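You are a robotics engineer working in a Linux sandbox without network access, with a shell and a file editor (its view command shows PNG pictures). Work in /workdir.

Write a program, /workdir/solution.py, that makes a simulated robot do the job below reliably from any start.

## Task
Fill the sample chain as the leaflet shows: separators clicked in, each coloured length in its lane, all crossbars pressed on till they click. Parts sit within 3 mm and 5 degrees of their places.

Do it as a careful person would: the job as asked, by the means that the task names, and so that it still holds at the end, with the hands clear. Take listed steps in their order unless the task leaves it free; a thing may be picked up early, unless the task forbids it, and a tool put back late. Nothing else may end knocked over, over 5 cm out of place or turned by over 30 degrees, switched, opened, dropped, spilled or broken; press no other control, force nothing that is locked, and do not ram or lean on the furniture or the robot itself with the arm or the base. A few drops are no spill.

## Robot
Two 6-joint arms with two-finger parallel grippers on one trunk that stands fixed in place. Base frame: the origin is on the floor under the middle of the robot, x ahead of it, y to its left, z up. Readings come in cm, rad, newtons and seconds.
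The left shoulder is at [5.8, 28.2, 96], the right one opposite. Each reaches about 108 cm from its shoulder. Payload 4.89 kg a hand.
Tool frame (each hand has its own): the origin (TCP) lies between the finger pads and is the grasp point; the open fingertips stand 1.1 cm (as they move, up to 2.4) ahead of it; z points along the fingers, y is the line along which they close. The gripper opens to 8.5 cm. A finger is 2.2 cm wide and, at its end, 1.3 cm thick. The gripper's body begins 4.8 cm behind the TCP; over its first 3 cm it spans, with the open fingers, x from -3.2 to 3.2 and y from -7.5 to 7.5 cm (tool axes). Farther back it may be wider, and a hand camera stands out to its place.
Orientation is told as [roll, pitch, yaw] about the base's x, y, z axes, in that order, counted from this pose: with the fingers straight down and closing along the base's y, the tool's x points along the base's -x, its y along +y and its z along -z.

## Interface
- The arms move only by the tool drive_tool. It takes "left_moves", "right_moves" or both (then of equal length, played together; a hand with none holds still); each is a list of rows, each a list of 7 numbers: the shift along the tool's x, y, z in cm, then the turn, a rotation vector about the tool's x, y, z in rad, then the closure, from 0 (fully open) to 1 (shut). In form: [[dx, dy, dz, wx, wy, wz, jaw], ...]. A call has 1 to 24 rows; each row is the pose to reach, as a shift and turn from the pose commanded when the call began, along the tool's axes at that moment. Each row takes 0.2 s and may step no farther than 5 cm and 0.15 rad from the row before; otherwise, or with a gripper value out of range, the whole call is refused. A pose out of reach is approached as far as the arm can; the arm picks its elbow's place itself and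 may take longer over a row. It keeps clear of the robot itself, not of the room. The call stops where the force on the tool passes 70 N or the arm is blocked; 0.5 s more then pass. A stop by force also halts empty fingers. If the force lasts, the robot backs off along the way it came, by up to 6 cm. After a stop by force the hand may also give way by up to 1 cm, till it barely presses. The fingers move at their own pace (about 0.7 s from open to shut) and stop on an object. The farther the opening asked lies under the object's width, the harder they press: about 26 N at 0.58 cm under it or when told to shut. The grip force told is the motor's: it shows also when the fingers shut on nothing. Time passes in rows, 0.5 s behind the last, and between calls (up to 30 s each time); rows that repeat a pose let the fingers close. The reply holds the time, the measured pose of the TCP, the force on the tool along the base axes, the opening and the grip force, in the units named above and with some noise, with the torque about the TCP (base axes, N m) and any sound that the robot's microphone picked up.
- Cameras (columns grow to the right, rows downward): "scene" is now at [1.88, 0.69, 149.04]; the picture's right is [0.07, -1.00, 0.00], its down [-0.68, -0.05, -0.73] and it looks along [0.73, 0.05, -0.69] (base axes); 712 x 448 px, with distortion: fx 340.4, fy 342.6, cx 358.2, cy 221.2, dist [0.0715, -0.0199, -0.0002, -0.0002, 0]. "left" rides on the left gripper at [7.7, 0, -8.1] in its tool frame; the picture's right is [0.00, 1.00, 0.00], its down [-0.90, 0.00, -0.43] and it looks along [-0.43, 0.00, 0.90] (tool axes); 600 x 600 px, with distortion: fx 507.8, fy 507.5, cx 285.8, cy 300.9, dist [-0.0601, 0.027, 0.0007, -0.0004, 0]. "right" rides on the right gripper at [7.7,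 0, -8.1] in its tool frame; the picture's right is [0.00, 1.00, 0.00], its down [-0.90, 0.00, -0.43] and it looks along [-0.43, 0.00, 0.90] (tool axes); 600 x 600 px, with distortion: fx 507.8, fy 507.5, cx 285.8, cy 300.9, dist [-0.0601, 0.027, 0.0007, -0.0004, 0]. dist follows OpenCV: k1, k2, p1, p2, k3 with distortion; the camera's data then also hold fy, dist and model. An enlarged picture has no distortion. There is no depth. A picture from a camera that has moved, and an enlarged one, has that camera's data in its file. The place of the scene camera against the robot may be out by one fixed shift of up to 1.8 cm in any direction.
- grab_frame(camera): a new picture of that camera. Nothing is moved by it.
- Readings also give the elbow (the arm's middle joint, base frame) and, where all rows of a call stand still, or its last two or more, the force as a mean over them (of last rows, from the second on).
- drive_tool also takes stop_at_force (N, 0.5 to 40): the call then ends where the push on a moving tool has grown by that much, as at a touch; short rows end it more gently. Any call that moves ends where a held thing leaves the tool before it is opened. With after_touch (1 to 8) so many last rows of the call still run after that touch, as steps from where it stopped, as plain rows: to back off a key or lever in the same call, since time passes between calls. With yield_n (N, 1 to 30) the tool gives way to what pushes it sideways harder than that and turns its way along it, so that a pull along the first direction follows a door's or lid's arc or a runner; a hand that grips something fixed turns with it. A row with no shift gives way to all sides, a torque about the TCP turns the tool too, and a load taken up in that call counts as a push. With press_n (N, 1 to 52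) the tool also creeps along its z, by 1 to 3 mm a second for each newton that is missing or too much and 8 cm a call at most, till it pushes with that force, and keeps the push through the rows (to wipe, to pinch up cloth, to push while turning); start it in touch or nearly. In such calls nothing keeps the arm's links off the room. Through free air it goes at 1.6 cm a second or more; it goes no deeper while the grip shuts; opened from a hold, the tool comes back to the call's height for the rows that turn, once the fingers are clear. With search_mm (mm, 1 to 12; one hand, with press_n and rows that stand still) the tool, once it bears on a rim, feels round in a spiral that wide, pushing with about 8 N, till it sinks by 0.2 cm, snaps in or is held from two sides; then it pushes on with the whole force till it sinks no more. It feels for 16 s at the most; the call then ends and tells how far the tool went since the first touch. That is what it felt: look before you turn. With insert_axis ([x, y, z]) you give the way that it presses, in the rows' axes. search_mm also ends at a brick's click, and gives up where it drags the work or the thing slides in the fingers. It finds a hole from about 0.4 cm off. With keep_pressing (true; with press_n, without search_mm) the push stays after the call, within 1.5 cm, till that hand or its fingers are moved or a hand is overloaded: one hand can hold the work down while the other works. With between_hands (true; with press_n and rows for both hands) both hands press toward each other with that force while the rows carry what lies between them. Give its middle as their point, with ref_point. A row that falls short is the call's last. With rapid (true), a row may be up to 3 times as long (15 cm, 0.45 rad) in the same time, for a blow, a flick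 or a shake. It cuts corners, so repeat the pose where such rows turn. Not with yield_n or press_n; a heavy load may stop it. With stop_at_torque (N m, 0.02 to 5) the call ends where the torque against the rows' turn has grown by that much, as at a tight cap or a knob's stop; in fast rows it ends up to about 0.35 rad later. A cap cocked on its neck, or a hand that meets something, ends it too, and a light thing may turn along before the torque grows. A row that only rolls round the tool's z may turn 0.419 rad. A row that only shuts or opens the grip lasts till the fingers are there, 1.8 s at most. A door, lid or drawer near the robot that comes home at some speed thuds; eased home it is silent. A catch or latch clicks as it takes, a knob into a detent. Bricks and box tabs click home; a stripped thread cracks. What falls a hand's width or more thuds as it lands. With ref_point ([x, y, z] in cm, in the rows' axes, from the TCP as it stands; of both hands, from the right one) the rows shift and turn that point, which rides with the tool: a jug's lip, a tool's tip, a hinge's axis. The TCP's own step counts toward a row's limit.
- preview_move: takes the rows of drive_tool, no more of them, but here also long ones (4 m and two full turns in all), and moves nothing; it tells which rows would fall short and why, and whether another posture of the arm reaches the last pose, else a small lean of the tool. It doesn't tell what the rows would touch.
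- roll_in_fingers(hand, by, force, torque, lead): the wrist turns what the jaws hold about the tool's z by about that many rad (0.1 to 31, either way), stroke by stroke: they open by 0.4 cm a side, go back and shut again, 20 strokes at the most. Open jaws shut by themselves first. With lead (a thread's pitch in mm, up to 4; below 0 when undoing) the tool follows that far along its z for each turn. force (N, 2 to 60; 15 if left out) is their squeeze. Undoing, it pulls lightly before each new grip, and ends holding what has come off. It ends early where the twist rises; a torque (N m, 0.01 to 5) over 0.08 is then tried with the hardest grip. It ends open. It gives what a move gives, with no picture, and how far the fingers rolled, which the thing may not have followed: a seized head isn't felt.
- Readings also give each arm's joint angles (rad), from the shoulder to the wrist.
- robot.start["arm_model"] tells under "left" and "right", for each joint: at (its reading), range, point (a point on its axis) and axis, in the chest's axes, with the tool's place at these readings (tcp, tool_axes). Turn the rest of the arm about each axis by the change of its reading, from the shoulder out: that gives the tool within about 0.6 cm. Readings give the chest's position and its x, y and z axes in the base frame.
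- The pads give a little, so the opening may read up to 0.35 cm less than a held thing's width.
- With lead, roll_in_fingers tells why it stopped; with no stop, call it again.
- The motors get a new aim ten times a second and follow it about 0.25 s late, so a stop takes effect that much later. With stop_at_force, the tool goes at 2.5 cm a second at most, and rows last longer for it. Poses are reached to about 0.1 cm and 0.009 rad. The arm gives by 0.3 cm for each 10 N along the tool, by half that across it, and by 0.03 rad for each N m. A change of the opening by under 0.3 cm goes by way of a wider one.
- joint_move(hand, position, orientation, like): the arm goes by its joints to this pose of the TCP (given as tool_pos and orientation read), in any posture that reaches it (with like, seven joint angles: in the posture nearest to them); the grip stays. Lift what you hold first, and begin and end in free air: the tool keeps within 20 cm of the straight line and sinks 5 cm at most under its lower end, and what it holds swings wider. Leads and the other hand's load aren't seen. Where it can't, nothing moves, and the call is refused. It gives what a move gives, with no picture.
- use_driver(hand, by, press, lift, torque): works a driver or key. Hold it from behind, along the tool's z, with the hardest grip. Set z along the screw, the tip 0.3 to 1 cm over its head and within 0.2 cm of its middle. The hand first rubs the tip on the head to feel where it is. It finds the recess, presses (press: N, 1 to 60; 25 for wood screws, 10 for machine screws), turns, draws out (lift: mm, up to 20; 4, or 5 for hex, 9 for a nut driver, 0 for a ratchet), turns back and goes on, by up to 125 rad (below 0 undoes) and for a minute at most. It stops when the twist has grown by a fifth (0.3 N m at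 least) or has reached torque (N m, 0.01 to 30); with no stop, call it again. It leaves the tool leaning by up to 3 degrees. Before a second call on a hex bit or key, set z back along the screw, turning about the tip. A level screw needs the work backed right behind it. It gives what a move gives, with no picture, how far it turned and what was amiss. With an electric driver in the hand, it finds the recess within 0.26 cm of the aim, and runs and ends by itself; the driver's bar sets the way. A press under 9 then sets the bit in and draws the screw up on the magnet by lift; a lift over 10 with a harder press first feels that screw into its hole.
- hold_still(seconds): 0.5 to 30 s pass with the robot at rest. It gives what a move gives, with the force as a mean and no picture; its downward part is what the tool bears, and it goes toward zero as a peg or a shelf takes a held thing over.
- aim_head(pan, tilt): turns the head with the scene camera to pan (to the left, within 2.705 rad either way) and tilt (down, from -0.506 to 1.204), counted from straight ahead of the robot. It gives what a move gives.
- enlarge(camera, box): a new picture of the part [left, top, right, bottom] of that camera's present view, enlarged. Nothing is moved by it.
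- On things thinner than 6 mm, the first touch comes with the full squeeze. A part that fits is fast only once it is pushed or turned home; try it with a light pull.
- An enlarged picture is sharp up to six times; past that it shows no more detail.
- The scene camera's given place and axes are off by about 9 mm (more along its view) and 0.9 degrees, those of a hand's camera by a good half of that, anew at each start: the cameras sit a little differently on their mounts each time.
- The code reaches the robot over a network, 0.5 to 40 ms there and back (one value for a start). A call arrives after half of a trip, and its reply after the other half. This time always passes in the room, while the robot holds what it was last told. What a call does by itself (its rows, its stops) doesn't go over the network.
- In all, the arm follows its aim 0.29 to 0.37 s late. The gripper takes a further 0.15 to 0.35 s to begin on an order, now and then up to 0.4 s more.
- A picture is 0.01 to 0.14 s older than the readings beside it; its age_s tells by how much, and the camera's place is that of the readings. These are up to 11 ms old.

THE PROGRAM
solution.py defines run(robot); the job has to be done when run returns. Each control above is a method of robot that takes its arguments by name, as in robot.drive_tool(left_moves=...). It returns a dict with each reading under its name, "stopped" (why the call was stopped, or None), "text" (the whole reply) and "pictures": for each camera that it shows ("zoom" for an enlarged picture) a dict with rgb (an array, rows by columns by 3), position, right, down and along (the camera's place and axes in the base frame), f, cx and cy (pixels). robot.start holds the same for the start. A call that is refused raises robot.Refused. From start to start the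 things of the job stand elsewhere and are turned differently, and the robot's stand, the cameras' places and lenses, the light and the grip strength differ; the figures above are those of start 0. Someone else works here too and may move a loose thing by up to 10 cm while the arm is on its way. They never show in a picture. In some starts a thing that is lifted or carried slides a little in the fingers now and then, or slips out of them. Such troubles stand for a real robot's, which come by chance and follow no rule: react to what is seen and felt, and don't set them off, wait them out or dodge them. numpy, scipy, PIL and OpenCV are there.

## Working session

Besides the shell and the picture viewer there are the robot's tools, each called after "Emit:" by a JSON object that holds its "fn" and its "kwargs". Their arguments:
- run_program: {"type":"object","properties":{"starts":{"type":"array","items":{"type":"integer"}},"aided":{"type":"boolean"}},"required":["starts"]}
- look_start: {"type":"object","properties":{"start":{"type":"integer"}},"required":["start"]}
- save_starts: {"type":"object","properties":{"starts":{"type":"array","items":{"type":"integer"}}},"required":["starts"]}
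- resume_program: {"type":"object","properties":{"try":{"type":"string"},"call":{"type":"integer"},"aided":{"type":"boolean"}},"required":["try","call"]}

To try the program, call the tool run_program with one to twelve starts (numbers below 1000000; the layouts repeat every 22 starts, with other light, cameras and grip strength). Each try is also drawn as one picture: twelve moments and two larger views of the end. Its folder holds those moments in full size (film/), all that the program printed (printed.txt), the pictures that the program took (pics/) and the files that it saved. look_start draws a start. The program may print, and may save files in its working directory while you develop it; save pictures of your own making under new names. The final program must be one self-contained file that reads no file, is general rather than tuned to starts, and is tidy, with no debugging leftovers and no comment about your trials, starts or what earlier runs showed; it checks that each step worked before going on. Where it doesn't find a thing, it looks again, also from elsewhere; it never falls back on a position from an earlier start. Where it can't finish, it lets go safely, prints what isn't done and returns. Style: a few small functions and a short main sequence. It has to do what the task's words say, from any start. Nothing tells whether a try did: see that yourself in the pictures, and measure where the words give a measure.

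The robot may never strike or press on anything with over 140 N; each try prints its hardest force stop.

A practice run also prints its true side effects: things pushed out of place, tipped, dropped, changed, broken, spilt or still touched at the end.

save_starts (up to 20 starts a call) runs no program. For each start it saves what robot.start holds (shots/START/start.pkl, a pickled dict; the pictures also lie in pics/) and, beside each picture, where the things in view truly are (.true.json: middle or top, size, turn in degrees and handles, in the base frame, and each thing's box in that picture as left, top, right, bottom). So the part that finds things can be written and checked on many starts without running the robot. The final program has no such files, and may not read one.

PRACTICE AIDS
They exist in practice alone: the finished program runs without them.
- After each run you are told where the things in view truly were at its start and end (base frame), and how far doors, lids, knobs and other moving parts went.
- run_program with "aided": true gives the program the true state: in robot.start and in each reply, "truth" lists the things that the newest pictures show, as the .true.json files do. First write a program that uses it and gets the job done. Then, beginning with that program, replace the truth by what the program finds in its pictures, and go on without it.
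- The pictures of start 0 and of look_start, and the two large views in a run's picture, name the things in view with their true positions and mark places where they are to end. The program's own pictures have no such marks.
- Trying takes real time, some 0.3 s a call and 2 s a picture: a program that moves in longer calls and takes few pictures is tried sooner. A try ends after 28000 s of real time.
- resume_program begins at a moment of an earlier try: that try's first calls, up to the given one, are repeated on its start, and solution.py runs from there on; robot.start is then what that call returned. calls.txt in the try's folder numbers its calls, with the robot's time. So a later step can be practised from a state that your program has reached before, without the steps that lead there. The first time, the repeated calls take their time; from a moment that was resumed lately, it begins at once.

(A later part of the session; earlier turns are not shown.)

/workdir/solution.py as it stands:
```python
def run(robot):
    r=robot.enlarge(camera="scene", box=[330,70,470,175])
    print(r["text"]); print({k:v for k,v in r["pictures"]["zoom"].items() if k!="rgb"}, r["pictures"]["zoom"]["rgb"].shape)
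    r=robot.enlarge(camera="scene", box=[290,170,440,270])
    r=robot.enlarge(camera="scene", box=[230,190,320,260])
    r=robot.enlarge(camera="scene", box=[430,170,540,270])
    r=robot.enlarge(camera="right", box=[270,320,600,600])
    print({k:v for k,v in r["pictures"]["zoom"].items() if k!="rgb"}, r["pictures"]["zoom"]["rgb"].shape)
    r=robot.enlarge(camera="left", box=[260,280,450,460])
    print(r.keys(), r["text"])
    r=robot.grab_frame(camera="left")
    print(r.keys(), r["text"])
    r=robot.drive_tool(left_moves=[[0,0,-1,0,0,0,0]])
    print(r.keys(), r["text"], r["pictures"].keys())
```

View /workdir/tmp/m0.png

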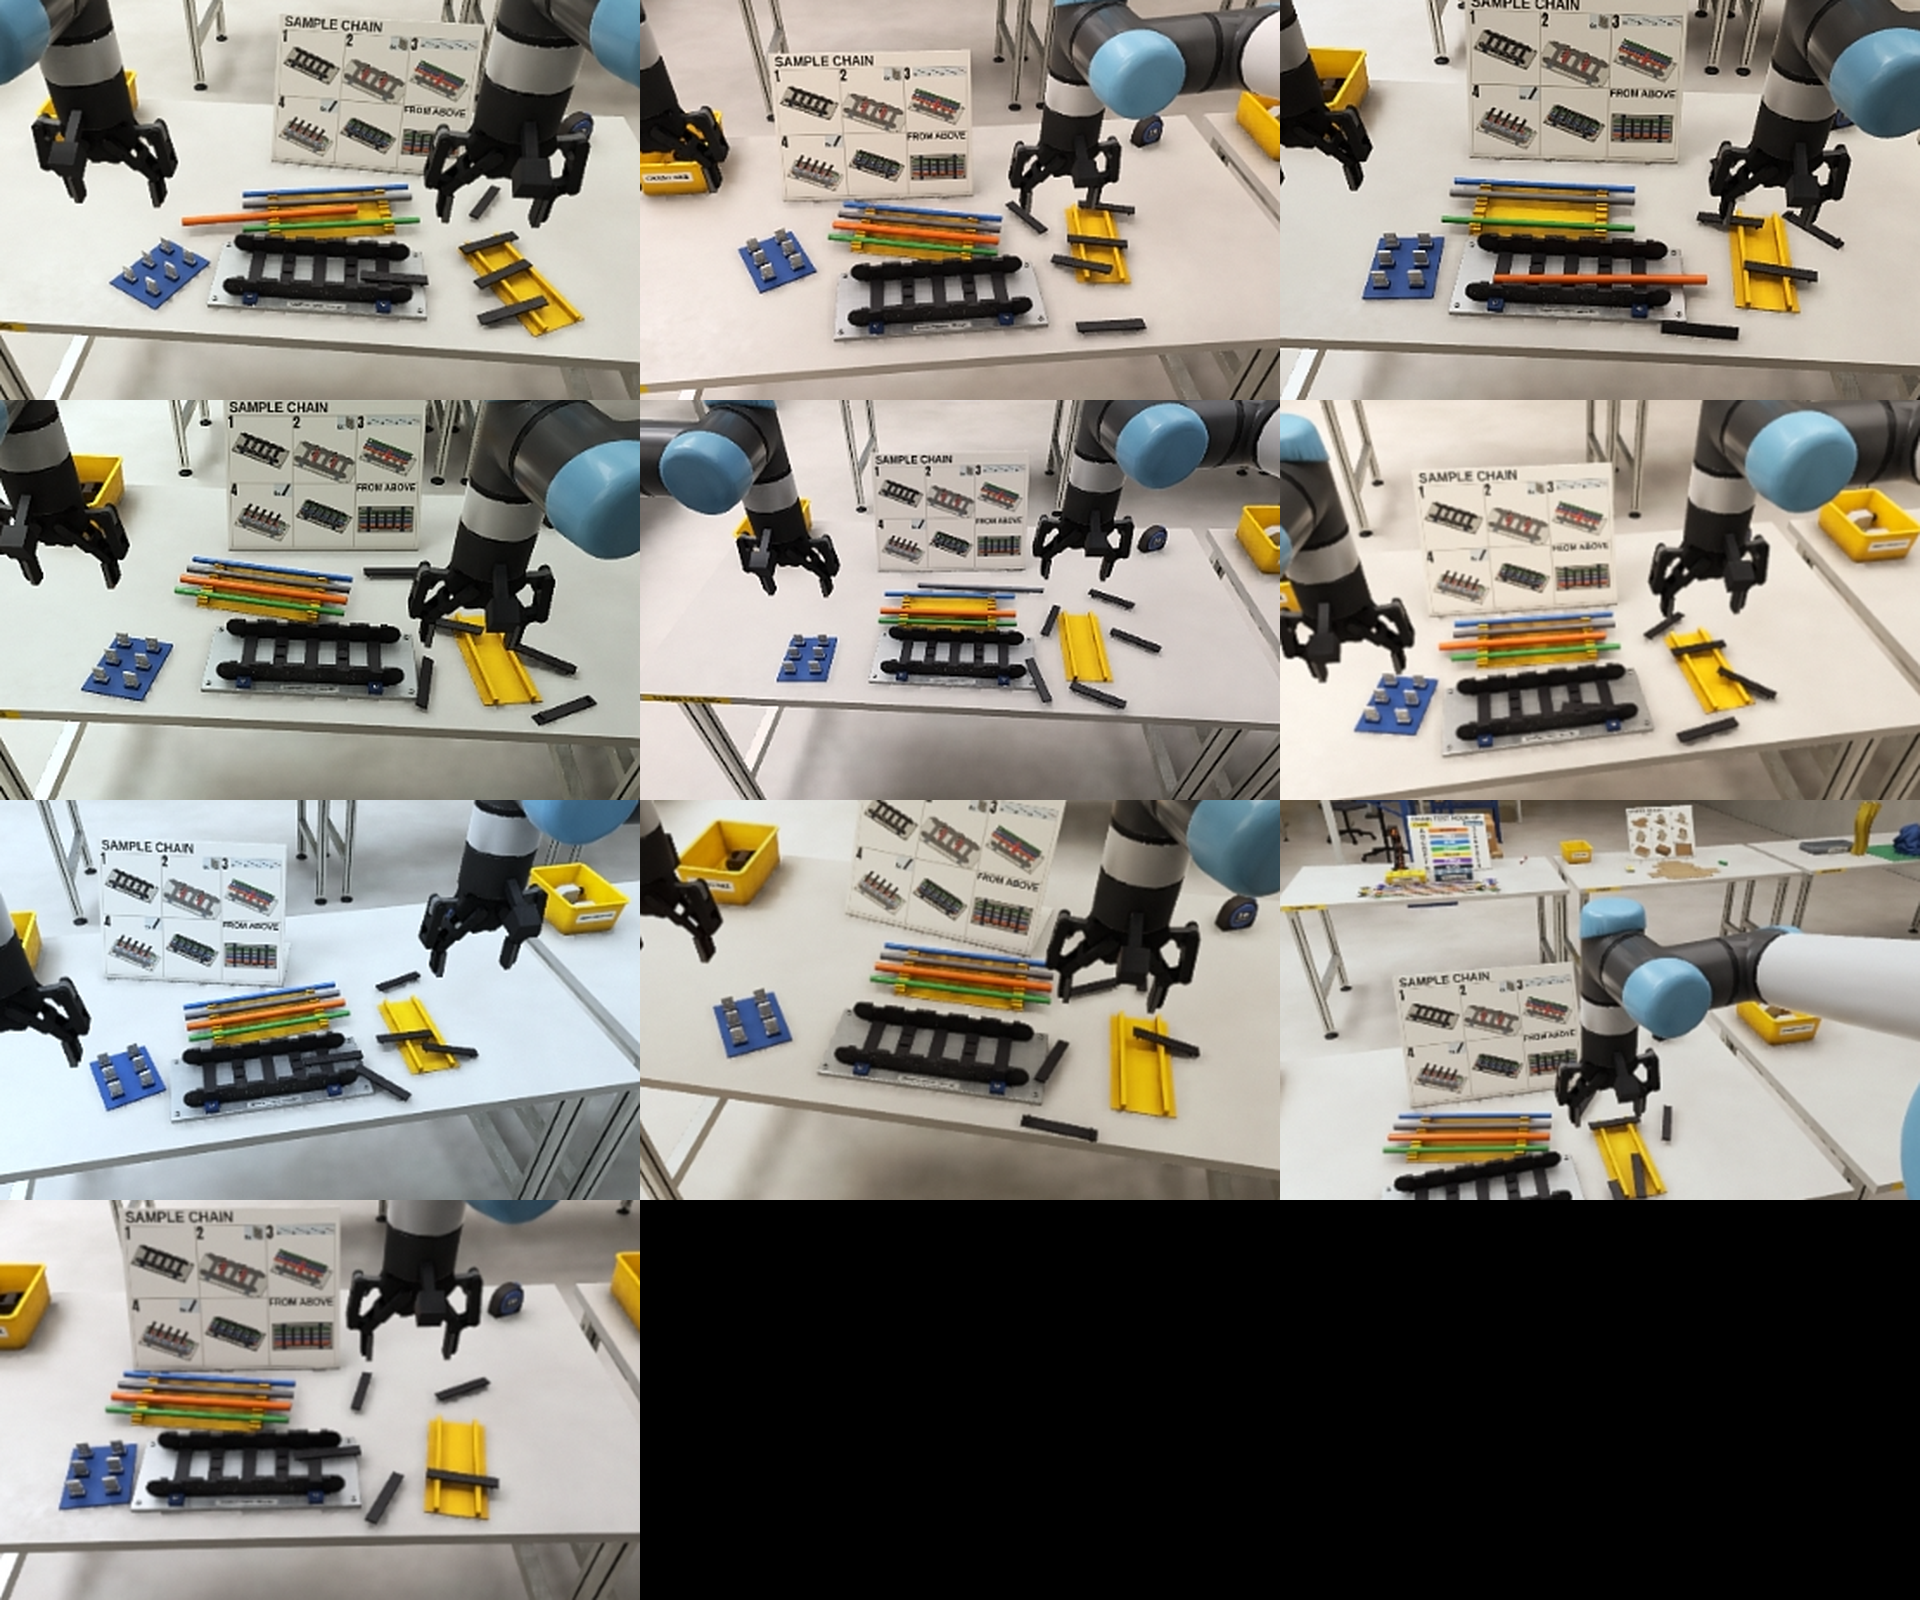

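View /workdir/tmp/m1.png

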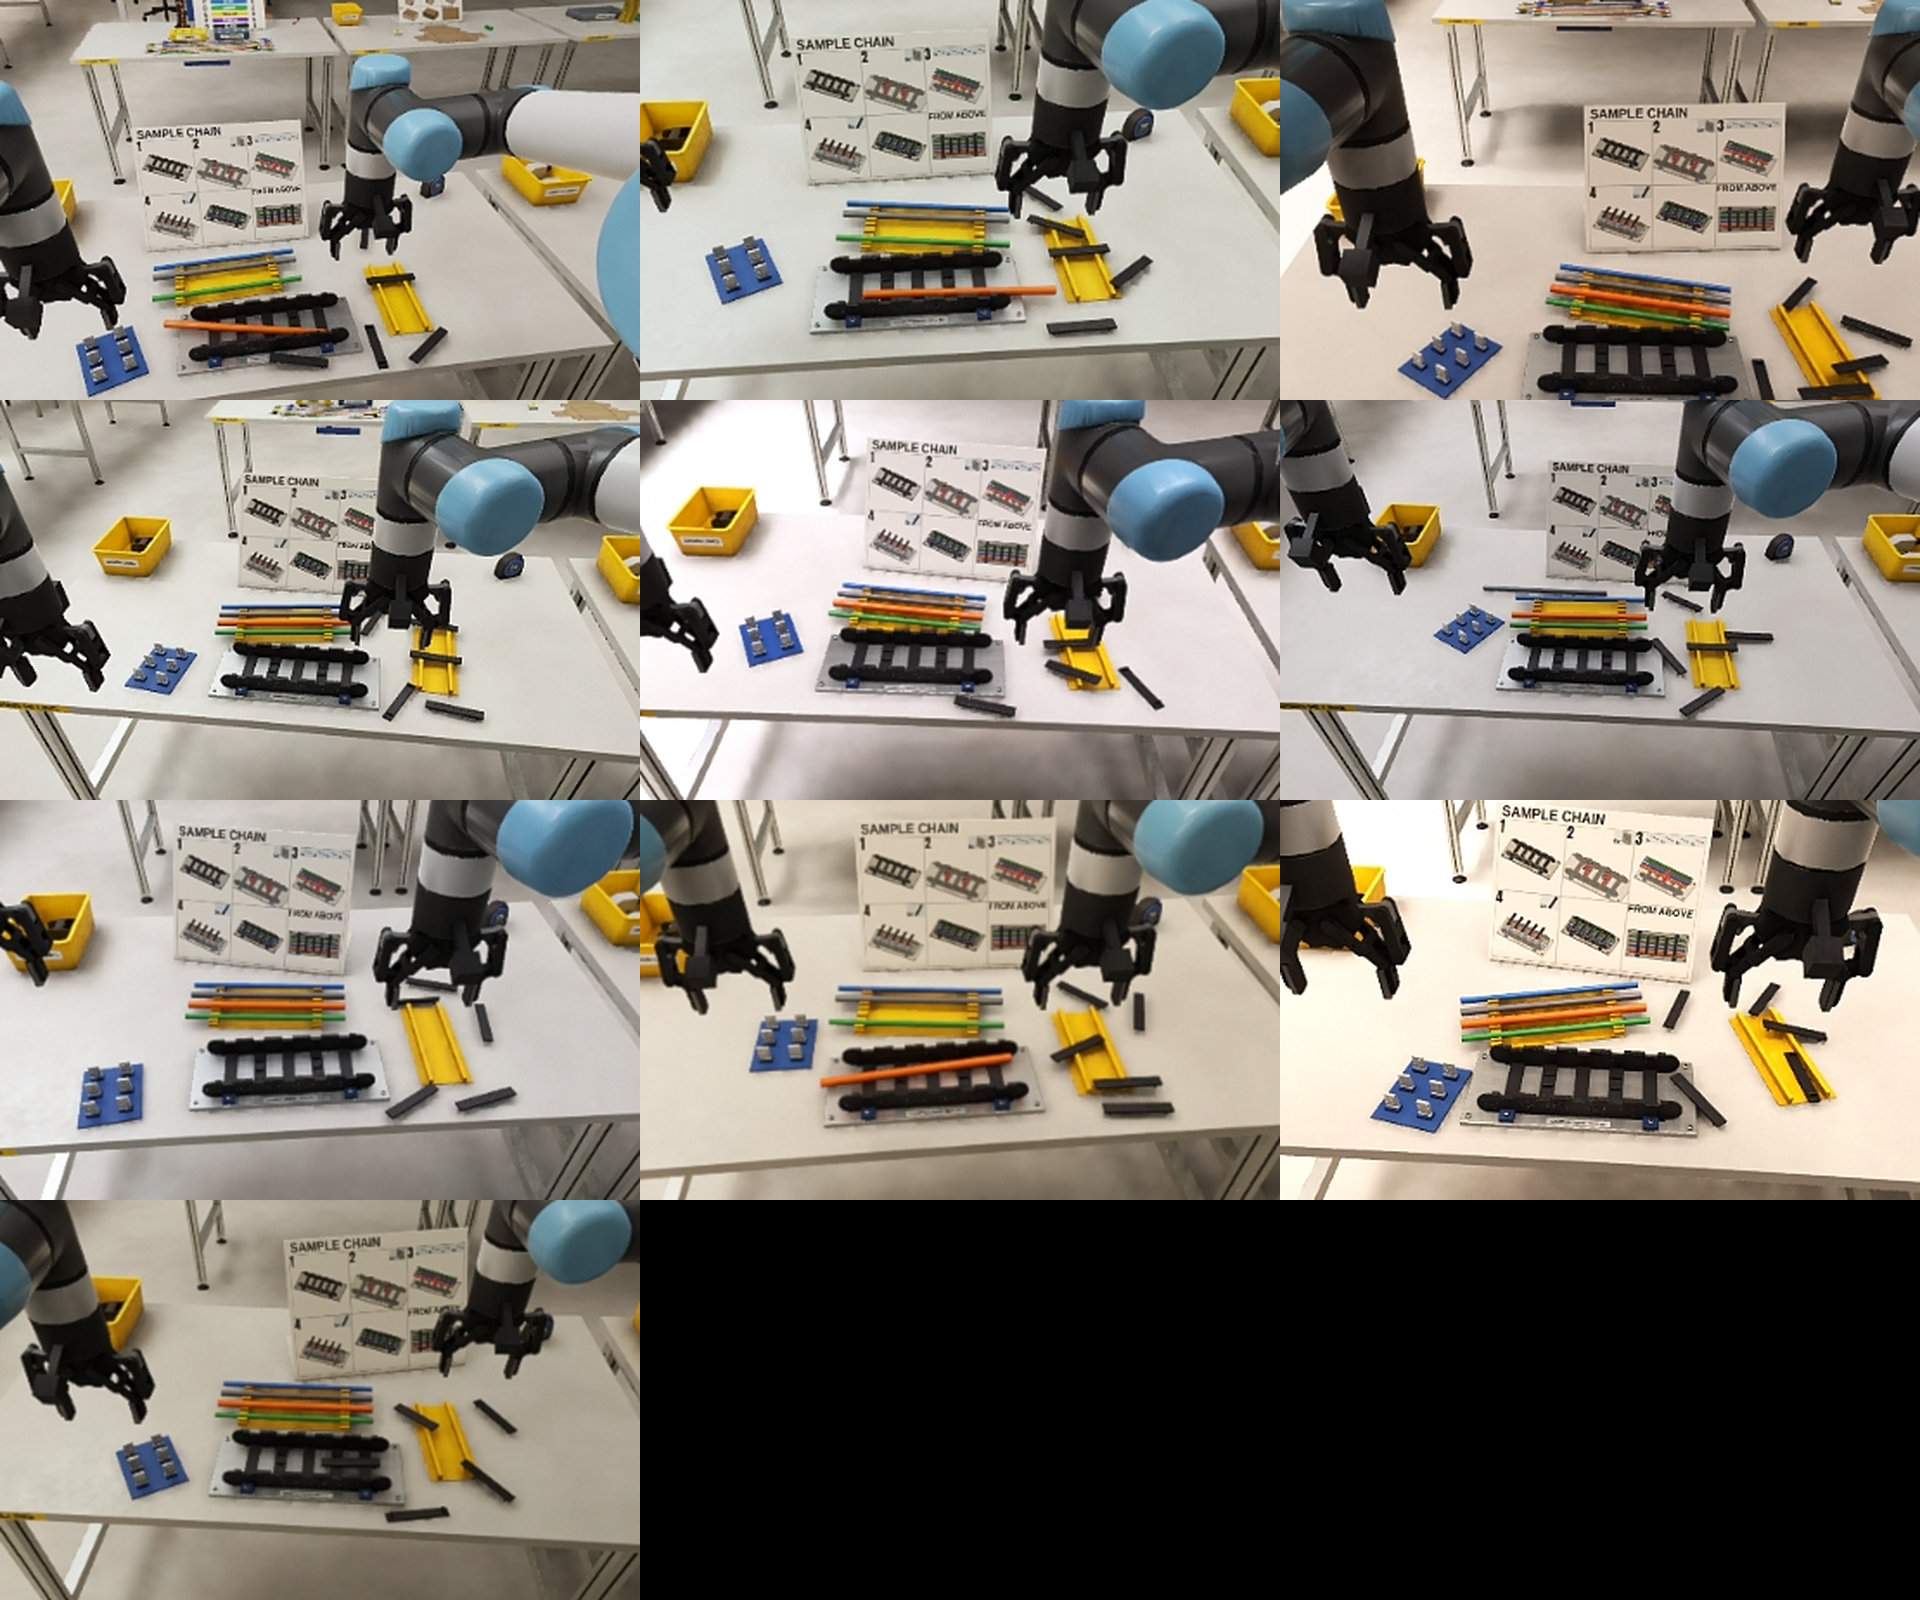

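```bash
cd /workdir; ls -R runs/003_start0 | head -50; cat runs/003_start0/calls.txt
```

```text
runs/003_start0:
calls.txt
film
film.png
pics
printed.txt
solution.py

runs/003_start0/film:
00_0s.png
01_0s.png
02_0s.png
03_0s.png
04_0s.png
05_0s.png
06_1s.png
07_1s.png
08_1s.png
09_1s.png
10_1s.png
11_1s.png

runs/003_start0/pics:
000_left.json
000_left.png
000_right.json
000_right.png
000_scene.json
000_scene.png
001_zoom.json
001_zoom.png
002_zoom.json
002_zoom.png
003_zoom.json
003_zoom.png
004_zoom.json
004_zoom.png
005_zoom.json
005_zoom.png
006_zoom.json
006_zoom.png
007_left.json
007_left.png
1 0.1 s enlarge
2 0.1 s enlarge
3 0.1 s enlarge
4 0.2 s enlarge
5 0.2 s enlarge
6 0.2 s enlarge
7 0.3 s grab_frame
8 1.2 s drive_tool
```

View /workdir/runs/003_start0/pics/001_zoom.png

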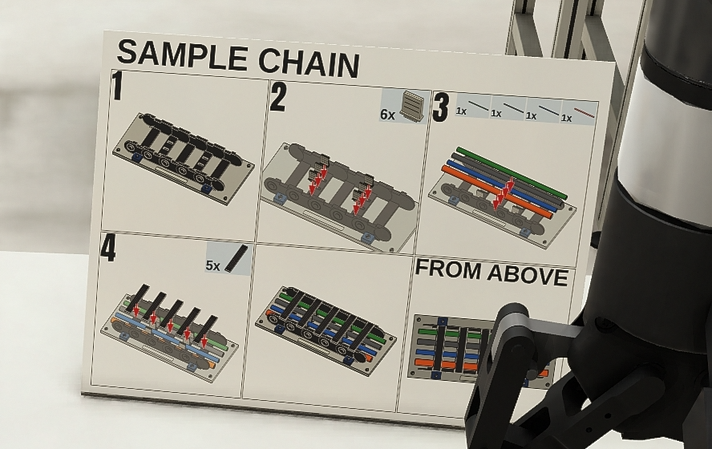

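View /workdir/runs/003_start0/pics/002_zoom.png

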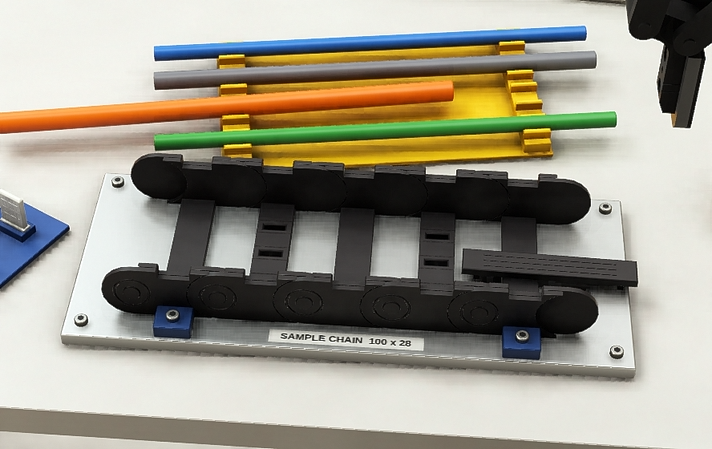

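View /workdir/runs/003_start0/film.png

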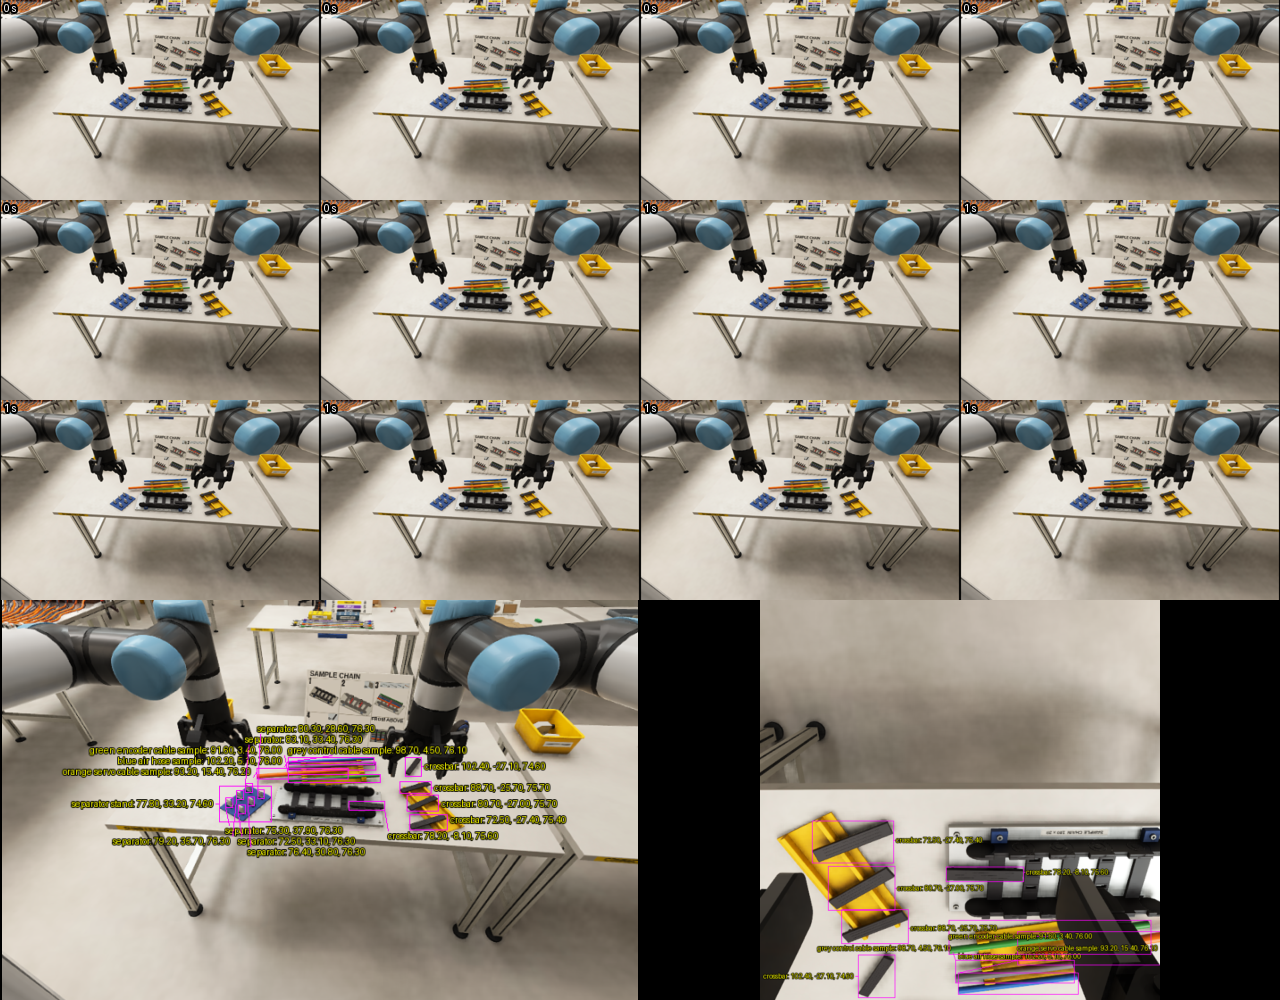

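```bash
cd /workdir; cat > tmp/tr.py <<'E'
import json,glob,pickle
for s in range(20):
    T={}
    for f in glob.glob(f'shots/{s}/pics/*.true.json'):
        d=json.load(open(f))
        for t in d['things']: T[(t['name'],tuple(t['centre']))]=t
    st=pickle.load(open(f'shots/{s}/start.pkl','rb'))
    print('==',s,st['left_tool_pos'],st['right_tool_pos'],st['chest position'],'f',st['pictures']['scene']['f'],st['pictures']['left']['f'],st['pictures']['right']['f'],st['pictures']['scene']['position'])
    print('  cab',[ (k[0][:4],*t['centre'],t['yaw'],t['tilt']) for k,t in sorted(T.items()) if 'sample' in k[0]])
    print('  bar',[ (*t['centre'],t['yaw'],t['tilt']) for k,t in sorted(T.items()) if k[0]=='crossbar'])
    print('  oth',[ (k[0],*t['centre'],t['yaw'],t['size']) for k,t in sorted(T.items()) if k[0] not in('crossbar','separator') and 'sample' not in k[0]], sum(k[0]=='separator' for k in T))
E
python3 tmp/tr.py
```

```text
== 0 [58.37, 27.69, 106.36] [54.25, -14.04, 109.58] [0.0, -0.01, 96.01] f 340.4 507.8 507.8 [  1.88   0.69 149.04]
  cab [('blue', 102.2, 5.1, 76.0, -81.0, 0), ('gree', 91.6, 3.4, 76.0, -81.0, 0), ('grey', 98.7, 4.5, 76.1, -81.0, 0), ('oran', 93.2, 15.4, 76.2, -79.0, 0)]
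  bar [(72.5, -27.4, 75.4, 19.0, 9), (78.2, -8.1, 75.6, -2.0, 0), (80.7, -27.0, 75.7, 33.0, 0), (88.7, -25.7, 75.7, 27.0, 0), (102.4, -27.1, 74.6, -120.0, 0)]
  oth [('separator stand', 77.8, 33.2, 74.6, -120.0, [11.0, 14.0, 1.2])] 6
== 1 [62.7, 27.59, 108.84] [66.05, -22.14, 100.47] [0.0, -0.0, 96.02] f 325.7 507.8 507.8 [  1.89  -0.81 149.07]
  cab [('blue', 97.5, -3.1, 76.0, -104.0, 0), ('gree', 87.0, -0.5, 76.0, -104.0, 0), ('grey', 94.0, -2.2, 76.1, -104.0, 0), ('oran', 90.5, -1.3, 76.2, -104.0, 0)]
  bar [(64.2, -33.8, 74.6, -1.0, 0), (78.7, -32.5, 75.7, -34.0, 13), (84.7, -37.1, 75.7, 166.0, 0), (95.0, -25.0, 74.6, -61.0, 0), (95.3, -42.0, 75.7, 162.0, 0)]
  oth [('crossbar stand', 86.1, -37.4, 74.9, -98.0, [10.0, 22.4, 1.8])] 6
== 2 [62.39, 34.81, 102.2] [60.88, -19.38, 100.54] [0.0, 0.02, 96.01] f 362.2 507.8 507.8 [  1.69   0.45 148.72]
  cab [('blue', 96.1, 11.2, 76.0, -91.0, 0), ('gree', 85.3, 11.3, 76.0, -91.0, 0), ('grey', 92.5, 11.2, 76.1, -91.0, 0), ('oran', 72.2, 0.0, 76.4, 93.0, 0)]
  bar [(64.1, -15.3, 74.9, 176.0, 66), (76.0, -29.3, 75.7, 170.0, 0), (88.5, -37.5, 74.6, 135.0, 180), (88.5, -22.8, 75.5, -19.0, 10), (102.2, -23.9, 74.6, 110.0, 0)]
  oth [('separator stand', 75.2, 32.5, 74.6, -86.0, [11.0, 14.0, 1.2])] 6
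== 3 [60.38, 33.45, 104.96] [54.25, -14.06, 103.09] [0.01, 0.01, 96.0] f 343.6 507.8 507.8 [  1.85   0.39 148.95]
  cab [('blue', 103.6, 14.5, 76.0, -99.0, 0), ('gree', 93.0, 16.1, 76.0, -99.0, 0), ('grey', 100.1, 15.1, 76.1, -99.0, 0), ('oran', 96.5, 15.6, 76.2, -99.0, 0)]
  bar [(69.9, -37.3, 74.6, -153.0, 180), (74.2, -14.7, 74.8, -101.0, 19), (81.0, -35.9, 75.2, 155.0, 7), (88.6, -21.0, 75.4, 155.0, 11), (105.8, -10.5, 74.6, 3.0, 0)]
  oth [('separator stand', 75.5, 37.1, 74.6, -99.0, [11.0, 14.0, 1.2])] 6
== 4 [59.57, 30.02, 103.6] [64.32, -15.52, 105.12] [0.0, -0.0, 96.0] f 263.8 507.8 507.8 [  1.64   0.66 148.65]
  cab [('blue', 95.4, 7.6, 76.0, -89.0, 0), ('gree', 84.6, 7.4, 76.0, -89.0, 0), ('grey', 100.8, -0.4, 74.7, -91.0, 0), ('oran', 88.2, 7.5, 76.2, -89.0, 0)]
  bar [(64.4, -25.8, 74.6, -25.0, 0), (67.6, -13.6, 75.2, 107.0, 6), (81.9, -37.2, 74.6, 149.0, 0), (88.1, -18.2, 74.6, -110.0, 0), (97.4, -34.4, 74.6, 150.0, 0)]
  oth [('separator stand', 72.0, 38.7, 74.6, -87.0, [11.0, 14.0, 1.2])] 6
== 5 [59.2, 19.24, 100.95] [58.61, -25.43, 105.87] [-0.01, -0.01, 96.01] f 323.6 507.8 507.8 [  1.9   -1.46 149.2 ]
  cab [('blue', 98.7, -5.3, 76.0, -93.0, 0), ('gree', 87.9, -4.8, 76.0, -93.0, 0), ('grey', 95.1, -5.2, 76.1, -93.0, 0), ('oran', 91.5, -2.4, 76.2, -93.0, 0)]
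  bar [(63.7, -32.7, 74.6, 11.0, 0), (71.0, -13.4, 75.6, -13.0, 0), (73.1, -43.3, 75.5, 144.0, 12), (84.0, -37.4, 75.7, 5.0, 0), (93.7, -33.0, 74.6, 34.0, 0)]
  oth [('separator stand', 79.3, 21.8, 74.6, -105.0, [11.0, 14.0, 1.2])] 6
== 6 [52.82, 18.74, 106.7] [58.51, -35.21, 109.31] [-0.0, 0.01, 96.01] f 320.6 507.8 507.8 [  1.83  -1.99 149.21]
  cab [('blue', 102.6, -11.6, 76.0, -86.0, 0), ('gree', 91.8, -12.3, 76.0, -86.0, 0), ('grey', 99.0, -11.8, 76.1, -86.0, 0), ('oran', 95.4, -12.1, 76.2, -86.0, 0)]
  bar [(72.2, -30.4, 75.2, 133.0, 6), (77.9, -45.8, 75.7, 175.0, 13), (79.8, -22.8, 75.6, 0.0, 0), (83.4, -38.5, 75.7, 179.0, 0), (103.7, -43.6, 74.6, 19.0, 0)]
  oth [('crossbar stand', 85.6, -41.8, 74.9, -89.0, [10.0, 22.4, 1.8])] 6
== 7 [57.7, 45.35, 102.74] [55.47, -7.85, 105.02] [-0.01, -0.01, 95.99] f 352.7 507.8 507.8 [  1.46   1.77 148.59]
  cab [('blue', 100.0, 13.5, 76.0, -91.0, 0), ('gree', 89.2, 13.7, 76.0, -91.0, 0), ('grey', 96.4, 13.6, 76.1, -91.0, 0), ('oran', 92.8, 13.6, 76.2, -91.0, 0)]
  bar [(61.5, -6.4, 74.6, -5.0, 180), (74.4, -4.5, 75.2, -108.0, 6), (81.9, -23.1, 75.7, 177.0, 12), (95.8, -10.7, 74.6, -151.0, 0), (102.3, -20.2, 74.6, -92.0, 0)]
  oth [('separator stand', 75.1, 48.6, 74.6, -56.0, [11.0, 14.0, 1.2])] 6
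== 8 [59.81, 32.04, 102.09] [58.78, -19.58, 103.15] [0.01, 0.0, 95.99] f 303.5 507.8 507.8 [  2.52  -2.71 150.92]
  cab [('blue', 97.3, -0.2, 76.0, -104.0, 0), ('gree', 86.8, 2.3, 76.0, -104.0, 0), ('grey', 93.8, 0.6, 76.1, -104.0, 0), ('oran', 90.3, 1.5, 76.2, -104.0, 0)]
  bar [(65.8, -24.8, 74.9, 91.0, 3), (71.9, -30.1, 75.1, -102.0, 0), (86.1, -41.7, 74.6, -113.0, 0), (87.5, -29.9, 75.7, -1.0, 0), (98.0, -25.8, 74.6, -126.0, 0)]
  oth [('separator stand', 73.4, 33.6, 74.6, -103.0, [11.0, 14.0, 1.2])] 6
== 9 [60.44, 52.23, 109.52] [61.37, -11.95, 106.99] [-0.0, 0.01, 95.99] f 349.3 507.8 507.8 [  1.74  -0.23 148.78]
  cab [('blue', 97.7, 19.0, 76.0, -97.0, 0), ('gree', 87.0, 20.3, 76.0, -97.0, 0), ('grey', 94.2, 19.4, 76.1, -97.0, 0), ('oran', 90.6, 19.8, 76.2, -97.0, 0)]
  bar [(67.1, -12.4, 74.6, -119.0, 0), (69.9, -25.2, 75.7, -13.0, 0), (76.5, -3.4, 75.6, -174.0, 0), (94.7, -30.3, 74.6, -155.0, 0), (94.7, -10.7, 74.6, 74.0, 0)]
  oth [('crossbar stand', 74.5, -25.4, 74.9, -101.0, [10.0, 22.4, 1.8])] 6
== 10 [51.83, 21.33, 103.67] [64.77, -21.18, 100.95] [0.0, 0.0, 95.99] f 274.1 507.8 507.8 [  2.31  -1.78 150.04]
  cab [('blue', 98.1, 3.2, 76.0, -87.0, 0), ('gree', 87.3, 2.6, 76.0, -87.0, 0), ('grey', 94.5, 3.0, 76.1, -87.0, 0), ('oran', 73.8, -0.2, 76.4, 76.0, 0)]
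  bar [(64.5, -10.0, 75.2, 168.0, 6), (64.7, -37.1, 74.6, -143.0, 0), (66.7, -26.5, 74.6, -91.0, 180), (84.5, -35.0, 75.7, 0.0, 0), (104.0, -34.0, 74.6, -108.0, 0)]
  oth [('crossbar stand', 80.0, -35.0, 74.9, -90.0, [10.0, 22.4, 1.8])] 6
== 11 [67.28, 38.44, 101.35] [56.94, -17.66, 106.15] [-0.01, -0.01, 96.0] f 328.3 507.8 507.8 [  1.87  -0.88 149.04]
  cab [('blue', 96.5, -2.6, 76.0, -98.0, 0), ('gree', 85.8, -1.2, 76.0, -98.0, 0), ('grey', 93.0, -2.2, 76.1, -98.0, 0), ('oran', 71.3, -7.4, 76.4, -92.0, 0)]
  bar [(63.5, -27.5, 74.6, -178.0, 0), (75.3, -39.5, 75.2, 39.0, 7), (80.9, -31.0, 75.7, 3.0, 0), (88.4, -28.0, 75.7, 150.0, 1), (99.7, -27.0, 74.6, -53.0, 0)]
  oth [('separator stand', 82.1, 32.7, 74.6, -65.0, [11.0, 14.0, 1.2])] 6
== 12 [51.53, 22.04, 108.66] [65.73, -29.22, 104.84] [0.01, 0.01, 95.99] f 347.2 507.8 507.8 [  2.53   0.16 150.17]
  cab [('blue', 96.2, -7.6, 76.0, -101.0, 0), ('gree', 85.6, -5.5, 76.0, -101.0, 0), ('grey', 92.7, -6.9, 76.1, -101.0, 0), ('oran', 89.2, -6.2, 76.2, -101.0, 0)]
  bar [(68.5, -36.5, 75.7, 8.0, 0), (70.6, -26.2, 74.6, 90.0, 180), (74.4, -42.4, 75.6, -155.0, 12), (83.6, -48.4, 74.6, 149.0, 0), (93.3, -37.7, 74.9, 51.0, 3)]
  oth [('crossbar stand', 78.9, -37.5, 74.9, -81.0, [10.0, 22.4, 1.8])] 6
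== 13 [44.34, 41.45, 103.49] [56.01, -2.3, 104.92] [0.01, -0.01, 96.0] f 267.1 507.8 507.8 [  1.93   1.38 149.24]
  cab [('blue', 103.2, 21.4, 76.0, -83.0, 0), ('gree', 92.4, 20.2, 76.0, -83.0, 0), ('grey', 99.6, 21.0, 76.1, -83.0, 0), ('oran', 96.0, 20.6, 76.2, -83.0, 0)]
  bar [(71.8, -18.8, 74.6, 169.0, 0), (73.4, -7.9, 74.9, 61.0, 177), (86.8, -16.1, 75.7, -8.0, 0), (99.1, -16.8, 75.7, 169.0, 0), (100.4, -1.6, 74.6, -111.0, 0)]
  oth [('separator stand', 77.8, 46.4, 74.6, -98.0, [11.0, 14.0, 1.2])] 6
== 14 [49.17, 37.59, 101.99] [54.62, -12.6, 103.55] [0.01, 0.01, 96.0] f 304.3 507.8 507.8 [  1.8    0.5  148.88]
  cab [('blue', 101.3, 12.0, 76.0, -96.0, 0), ('gree', 90.6, 13.2, 76.0, -96.0, 0), ('grey', 97.7, 12.4, 76.1, -96.0, 0), ('oran', 94.2, 12.8, 76.2, -96.0, 0)]
  bar [(67.6, -4.5, 74.6, -13.0, 0), (74.5, -34.8, 74.6, 115.0, 180), (76.5, -21.9, 75.7, -35.0, 15), (84.9, -22.5, 75.7, 6.0, 0), (100.2, -28.1, 74.9, -133.0, 66)]
  oth [('crossbar stand', 84.6, -25.0, 74.9, -84.0, [10.0, 22.4, 1.8])] 6
== 15 [53.38, 34.65, 109.92] [54.84, -11.58, 107.63] [0.0, 0.01, 96.0] f 263.1 507.8 507.8 [  1.64   0.67 148.65]
  cab [('blue', 96.7, 7.1, 76.0, -88.0, 0), ('gree', 85.9, 6.8, 76.0, -88.0, 0), ('grey', 101.6, 17.2, 74.7, -91.0, 0), ('oran', 89.5, 6.9, 76.2, -88.0, 0)]
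  bar [(64.5, -21.3, 74.6, 39.0, 0), (77.2, -14.8, 75.2, 124.0, 6), (80.0, -25.0, 75.7, 0.0, 0), (85.4, -34.6, 74.9, 3.0, 3), (98.5, -19.8, 74.6, 145.0, 0)]
  oth [('crossbar stand', 80.0, -25.0, 74.9, -90.0, [10.0, 22.4, 1.8])] 6
== 16 [59.02, 35.06, 109.19] [53.11, -17.95, 107.81] [-0.02, -0.0, 96.0] f 304.0 507.8 507.8 [  1.75  -0.51 148.81]
  cab [('blue', 99.5, 3.5, 76.0, -95.0, 0), ('gree', 88.7, 4.5, 76.0, -95.0, 0), ('grey', 95.9, 3.8, 76.1, -95.0, 0), ('oran', 92.3, 4.1, 76.2, -95.0, 0)]
  bar [(64.2, -35.8, 74.6, 16.0, 0), (64.6, -22.4, 74.6, -148.0, 0), (85.0, -41.6, 74.6, -97.0, 0), (92.7, -28.3, 74.9, -179.0, 66), (98.7, -33.7, 74.6, -20.0, 0)]
  oth [('separator stand', 70.5, 33.2, 74.6, -82.0, [11.0, 14.0, 1.2])] 6
== 17 [62.49, 19.38, 102.53] [57.56, -22.45, 104.28] [-0.03, 0.01, 96.02] f 326.8 507.8 507.8 [  1.84  -0.81 148.99]
  cab [('blue', 99.3, -4.1, 76.0, -97.0, 0), ('gree', 88.5, -2.9, 76.0, -97.0, 0), ('grey', 95.7, -3.7, 76.1, -97.0, 0), ('oran', 75.3, -2.5, 76.4, -84.0, 0)]
  bar [(64.5, -38.9, 74.6, -4.0, 0), (69.4, -38.5, 75.7, 179.0, 0), (78.8, -32.2, 75.7, -154.0, 0), (89.6, -47.6, 74.6, -108.0, 0), (96.0, -37.7, 74.6, -47.0, 0)]
  oth [('separator stand', 86.6, 22.2, 74.6, -90.0, [11.0, 14.0, 1.2])] 6
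== 18 [52.63, 27.85, 110.17] [53.58, -16.39, 110.35] [0.02, -0.01, 96.01] f 363.1 507.8 507.8 [  1.81   0.66 148.91]
  cab [('blue', 97.8, 12.7, 76.0, -77.0, 0), ('gree', 87.3, 10.3, 76.0, -77.0, 0), ('grey', 94.3, 11.9, 76.1, -77.0, 0), ('oran', 90.8, 11.1, 76.2, -77.0, 0)]
  bar [(72.4, -13.8, 75.2, 128.0, 6), (79.6, -31.6, 75.1, 101.0, 180), (90.1, -32.0, 75.6, 179.0, 11), (96.0, -11.5, 74.6, 71.0, 0), (99.8, -28.2, 74.9, -119.0, 3)]
  oth [('separator stand', 71.6, 30.7, 74.6, -103.0, [11.0, 14.0, 1.2])] 6
== 19 [54.02, 30.9, 104.08] [68.44, -20.57, 103.01] [-0.01, 0.0, 95.99] f 298.8 507.8 507.8 [  1.65   0.74 148.68]
  cab [('blue', 97.6, 9.0, 76.0, -90.0, 0), ('gree', 86.8, 9.0, 76.0, -90.0, 0), ('grey', 94.0, 9.0, 76.1, -90.0, 0), ('oran', 90.4, 9.0, 76.2, -90.0, 0)]
  bar [(63.6, -15.7, 74.6, 11.0, 180), (71.7, -29.2, 75.4, 137.0, 12), (74.4, -3.3, 75.6, 3.0, 0), (89.1, -17.3, 75.5, 133.0, 15), (91.3, -34.3, 74.6, 121.0, 0)]
  oth [('crossbar stand', 83.7, -22.6, 74.9, -83.0, [10.0, 22.4, 1.8])] 6
```

```bash
cd /workdir; mkdir -p dev; cat > dev/xlib.py <<'E'
import numpy as np, cv2, pickle, json
from scipy.spatial.transform import Rotation as Rot
R0=np.diag([-1.,1,-1])
def rpy(r,p,y): return Rot.from_euler('xyz',[r,p,y]).as_matrix()@R0
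def to_rpy(R): return Rot.from_matrix(R@R0).as_euler('xyz')
CAM=np.array([7.7,0,-8.1]); TILT=np.arctan2(.432,.902)
class X:
    def __init__(s,robot):
        s.r=robot; s.st=robot.start; s.jaw={'left':0.,'right':0.}; s.n=0
        for h in s.jaw:
            if s.st[h+'_grip_width']<8.3: s.jaw[h]=1.
    def pose(s,h): return np.array(s.st[h+'_tool_pos']), rpy(*s.st[h+'_orientation'])
    def drive(s,**k):
        s.st=s.r.drive_tool(**k)
        if s.st['stopped']: print('STOPPED',s.st['stopped'])
        return s.st
    def go(s,h,p=None,R=None,jaw=None,step=4.5,astep=.14,hold=0,**kw):
        p0,Q=s.pose(h)
        p=p0 if p is None else np.array(p,float); R=Q if R is None else R
        if jaw is not None: s.jaw[h]=jaw
        d=Q.T@(p-p0); w=Rot.from_matrix(Q.T@R).as_rotvec()
        n=max(1,int(np.ceil(max(np.linalg.norm(d)/step,np.linalg.norm(w)/astep))))
        if n+hold>24:
            s.go(h,p0+Q@d/2,Q@Rot.from_rotvec(w/2).as_matrix(),None,step,astep,**kw)
            if s.st['stopped']: return s.st
            return s.go(h,p,R,None,step,astep,hold,**kw)
        rows=[[*map(float,d*k/n),*map(float,w*k/n),float(s.jaw[h])] for k in list(range(1,n+1))+[n]*hold]
        return s.drive(**{h+'_moves':rows},**kw)
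    def aim(s,h,pt,dist,yaw=0,elev=0):
        "camera looks at pt from dist; elev=0 straight down, >0 looking along +x(yaw)"
        R=Rot.from_euler('z',yaw).as_matrix()@rpy(0,TILT-elev,0)
        al=R@np.array([-np.sin(TILT),0,np.cos(TILT)])
        c=np.array(pt,float)-al*dist
        s.go(h,c-R@CAM,R,hold=1)
    def zoom(s,h,box): return s.r.enlarge(camera=h,box=[int(b) for b in box])['pictures']['zoom']
    def grab(s,h): return s.r.grab_frame(camera=h)['pictures'][h]
    def show(s,tag=''):
        st=s.st
        print(tag,'t',st['time'],*[f"{h[0]}: {st[h+'_tool_pos']} {st[h+'_orientation']} F{st[h+'_wrist_force']} T{st[h+'_wrist_torque']} w{st[h+'_grip_width']} g{st[h+'_grip_force']}" for h in ('left','right')],{k:v for k,v in st.items() if k not in KNOWN and 'joints allow' not in k},st['stopped'])
KNOWN={'stopped','text','time','truth','pictures','chest position','chest axes','head pan, tilt','arm_model'}|{h+'_'+k for h in('left','right') for k in('tool_pos','orientation','wrist_force','wrist_torque','grip_width','grip_force','joint angles','elbow')}
E
cat > dev/e1.py <<'E'
def run(robot):
    x=X(robot)
    x.go('left',[55,45,106])
    x.aim('right',[75,8,76],30); x.show(); x.grab('right')
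    x.zoom('right',[0,150,300,450]);x.zoom('right',[300,150,600,450]); x.zoom('right',[190,200,390,400])
    x.aim('right',[75,8,76],28,0,0.7); x.show(); x.grab('right'); x.zoom('right',[190,200,390,400]); x.zoom('right',[0,200,200,400])
    x.aim('right',[115,8,88],38,0,0.9); x.show(); x.grab('right'); x.zoom('right',[100,100,500,500])
    x.aim('right',[88.5,-37.5,75],24,0,0); x.show(); x.zoom('right',[170,180,410,420])
    x.aim('right',[88.5,-37.5,75],24,-0.78,0.9); x.show(); x.zoom('right',[170,180,410,420])
    x.aim('right',[64.1,-15.3,75],24,0,0); x.show(); x.zoom('right',[150,160,430,440])
    x.aim('right',[64.1,-15.3,75],24,0,0.9); x.show(); x.zoom('right',[150,160,430,440])
    x.aim('right',[76,-29.3,75.7],24,0,0.9); x.show(); x.zoom('right',[150,160,430,440])
    x.aim('left',[75.2,32.5,76],24,0,0); x.show(); x.zoom('left',[130,140,450,460])
    x.aim('left',[75.2,32.5,76],24,0,0.9); x.show(); x.zoom('left',[130,140,450,460])
    x.aim('left',[75.2,32.5,76],24,-1.2,0.9); x.show(); x.zoom('left',[130,140,450,460])
E
cat dev/xlib.py dev/e1.py > solution.py
```

```text
(no output)
```

Emit:
{"fn": "run_program", "kwargs": {"starts": [2], "aided": true}}

```text
start 2: the program ran to its end; ended at 28 s after 29 calls; force stops 0; side effects: none; picture: runs/004_start2/film.png
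truly, at the start (base frame, cm): orange servo cable sample middle [72.2, 0.0, 76.4], turned 93.0 degrees; blue air hose sample middle [96.1, 11.2, 76.0], turned -91.0 degrees; grey control cable sample middle [92.5, 11.2, 76.1], turned -91.0 degrees; green encoder cable sample middle [85.3, 11.3, 76.0], turned -91.0 degrees; separator middle [70.5, 35.0, 76.3], turned -86.0 degrees; separator middle [70.9, 29.4, 76.3], turned -86.0 degrees; separator middle [75.0, 35.3, 76.3], turned -86.0 degrees; separator middle [75.4, 29.7, 76.3], turned -86.0 degrees; separator middle [79.5, 35.6, 76.3], turned -86.0 degrees; separator middle [79.9, 30.0, 76.3], turned -86.0 degrees; crossbar middle [64.1, -15.3, 74.9], turned 176.0 degrees; crossbar middle [76.0, -29.3, 75.7], turned 170.0 degrees; crossbar middle [88.5, -37.5, 74.6], turned 135.0 degrees; crossbar middle [102.2, -23.9, 74.6], turned 110.0 degrees; crossbar middle [88.5, -22.8, 75.5], turned -19.0 degrees; separator stand middle [75.2, 32.5, 74.6], turned -86.0 degrees
truly, at the end (base frame, cm): orange servo cable sample middle [72.2, 0.0, 76.4], turned 93.0 degrees; blue air hose sample middle [96.1, 11.2, 76.0], turned -91.0 degrees; grey control cable sample middle [92.5, 11.2, 76.1], turned -91.0 degrees; green encoder cable sample middle [85.3, 11.3, 76.0], turned -91.0 degrees; separator middle [70.5, 35.0, 76.3], turned -86.0 degrees; separator middle [70.9, 29.4, 76.3], turned -86.0 degrees; separator middle [75.0, 35.3, 76.3], turned -86.0 degrees; separator middle [75.4, 29.7, 76.3], turned -86.0 degrees; separator middle [79.5, 35.6, 76.3], turned -86.0 degrees; separator middle [79.9, 30.0, 76.3], turned -86.0 degrees; crossbar middle [64.1, -15.3, 74.9], turned 176.0 degrees; crossbar middle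 [76.0, -29.3, 75.7], turned 170.0 degrees; crossbar middle [88.5, -37.5, 74.6], turned 135.0 degrees; crossbar middle [102.2, -23.9, 74.6], turned 110.0 degrees; crossbar middle [88.5, -22.8, 75.5], turned -19.0 degrees; separator stand middle [75.2, 32.5, 74.6], turned -86.0 degrees
 as the arm can': 'row 7 (row 7: joint 3 at its end (1 is at the shoulder); short by 3.6 cm and 0.052 rad)'} None
 t 5.8 l: [55.13, 45.07, 106.18] [0.0, 0.0, 0.0] F[0.1, -0.2, -0.1] T[0.04, 0.01, 0.01] w8.53 g0.1 r: [66.4, 8.2, 91.58] [-0.005, -0.25, 0.002] F[-0.8, 0.3, 0.4] T[0.01, 0.0, 0.01] w8.52 g0.1 {} None
 t 8.1 l: [55.15, 45.09, 106.18] [0.0, 0.0, 0.0] F[0.9, -0.3, 0.4] T[0.0, 0.01, 0.0] w8.53 g0.1 r: [87.89, 7.87, 103.2] [0.005, -0.403, -0.002] F[0.3, -0.6, 0.1] T[-0.03, 0.03, 0.03] w8.52 g0.0 {'right hand out of reach, approached as far as the arm can': 'row 6 (row 6: joint 3 at its end (1 is at the shoulder); short by 0.6 cm and 0.0 rad)'} None
 t 10.5 l: [55.14, 45.07, 106.19] [0.0, 0.0, 0.0] F[0.1, 0.2, -0.2] T[0.0, 0.02, -0.01] w8.53 g0.0 r: [90.08, -18.05, 94.87] [0.005, 0.075, 0.0] F[0.3, 0.8, -0.6] T[0.01, -0.01, 0.01] w8.52 g0.0 {'right hand out of reach, approached as far as the arm can': 'row 7 (row 7: joint 3 at its end (1 is at the shoulder); short by 3.3 cm and 0.07 rad)'} None
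 t 13.0 l: [55.13, 45.07, 106.19] [0.0, 0.0, 0.0] F[0.0, 0.8, 0.0] T[0.0, -0.02, 0.01] w8.53 g0.1 r: [82.35, -31.4, 86.03] [-0.004, -0.455, -0.78] F[0.1, -0.6, -0.5] T[-0.03, -0.01, -0.03] w8.52 g0.1 {} None
 t 15.8 l: [55.12, 45.09, 106.19] [0.0, 0.0, 0.0] F[-0.4, 0.0, -0.6] T[0.02, 0.01, -0.02] w8.53 g0.0 r: [67.59, -15.47, 88.34] [-0.002, 0.444, -0.005] F[0.5, 0.8, -0.1] T[-0.01, 0.03, 0.02] w8.52 g0.0 {} None
 t 18.1 l: [55.13, 45.07, 106.18] [0.0, 0.0, 0.0] F[-1.2, -0.4, 0.9] T[0.05, 0.02, -0.04] w8.53 g0.1 r: [55.84, -15.32, 86.01] [0.0, -0.45, 0.003] F[-1.0, 0.4, -0.3] T[-0.01, -0.03, -0.01] w8.52 g0.0 {} None
 t 20.1 l: [55.13, 45.08, 106.19] [0.0, 0.0, 0.0] F[-0.6, -0.1, 0.3] T[-0.03, 0.02, 0.0] w8.53 g0.0 r: [67.65, -29.05, 86.73] [0.002, -0.456, -0.003] F[1.2, -0.5, 0.0] T[0.01, 0.01, 0.02] w8.52 g0.0 {} None
 t 22.6 l: [78.38, 32.36, 89.29] [-0.002, 0.45, -0.002] F[-0.3, 0.0, -1.2] T[-0.04, -0.03, 0.02] w8.53 g0.0 r: [67.63, -29.03, 86.73] [0.002, -0.456, -0.003] F[0.4, -0.2, -0.3] T[-0.02, -0.04, 0.01] w8.52 g0.1 {} None
 t 25.0 l: [67.08, 32.51, 86.92] [0.002, -0.454, -0.002] F[-0.9, 0.4, -0.9] T[-0.02, -0.01, -0.04] w8.53 g0.0 r: [67.66, -28.99, 86.71] [0.002, -0.456, -0.003] F[-0.3, -0.4, 0.1] T[0.02, -0.01, 0.0] w8.52 g0.0 {} None
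 t 27.7 l: [72.22, 40.26, 86.99] [0.007, -0.456, -1.199] F[0.4, -0.2, 0.2] T[-0.02, 0.02, 0.04] w8.53 g0.1 r: [67.66, -29.01, 86.71] [0.002, -0.456, -0.003] F[0.0, -1.3, -0.3] T[-0.02, 0.0, -0.02] w8.52 g0.1 {} None
```

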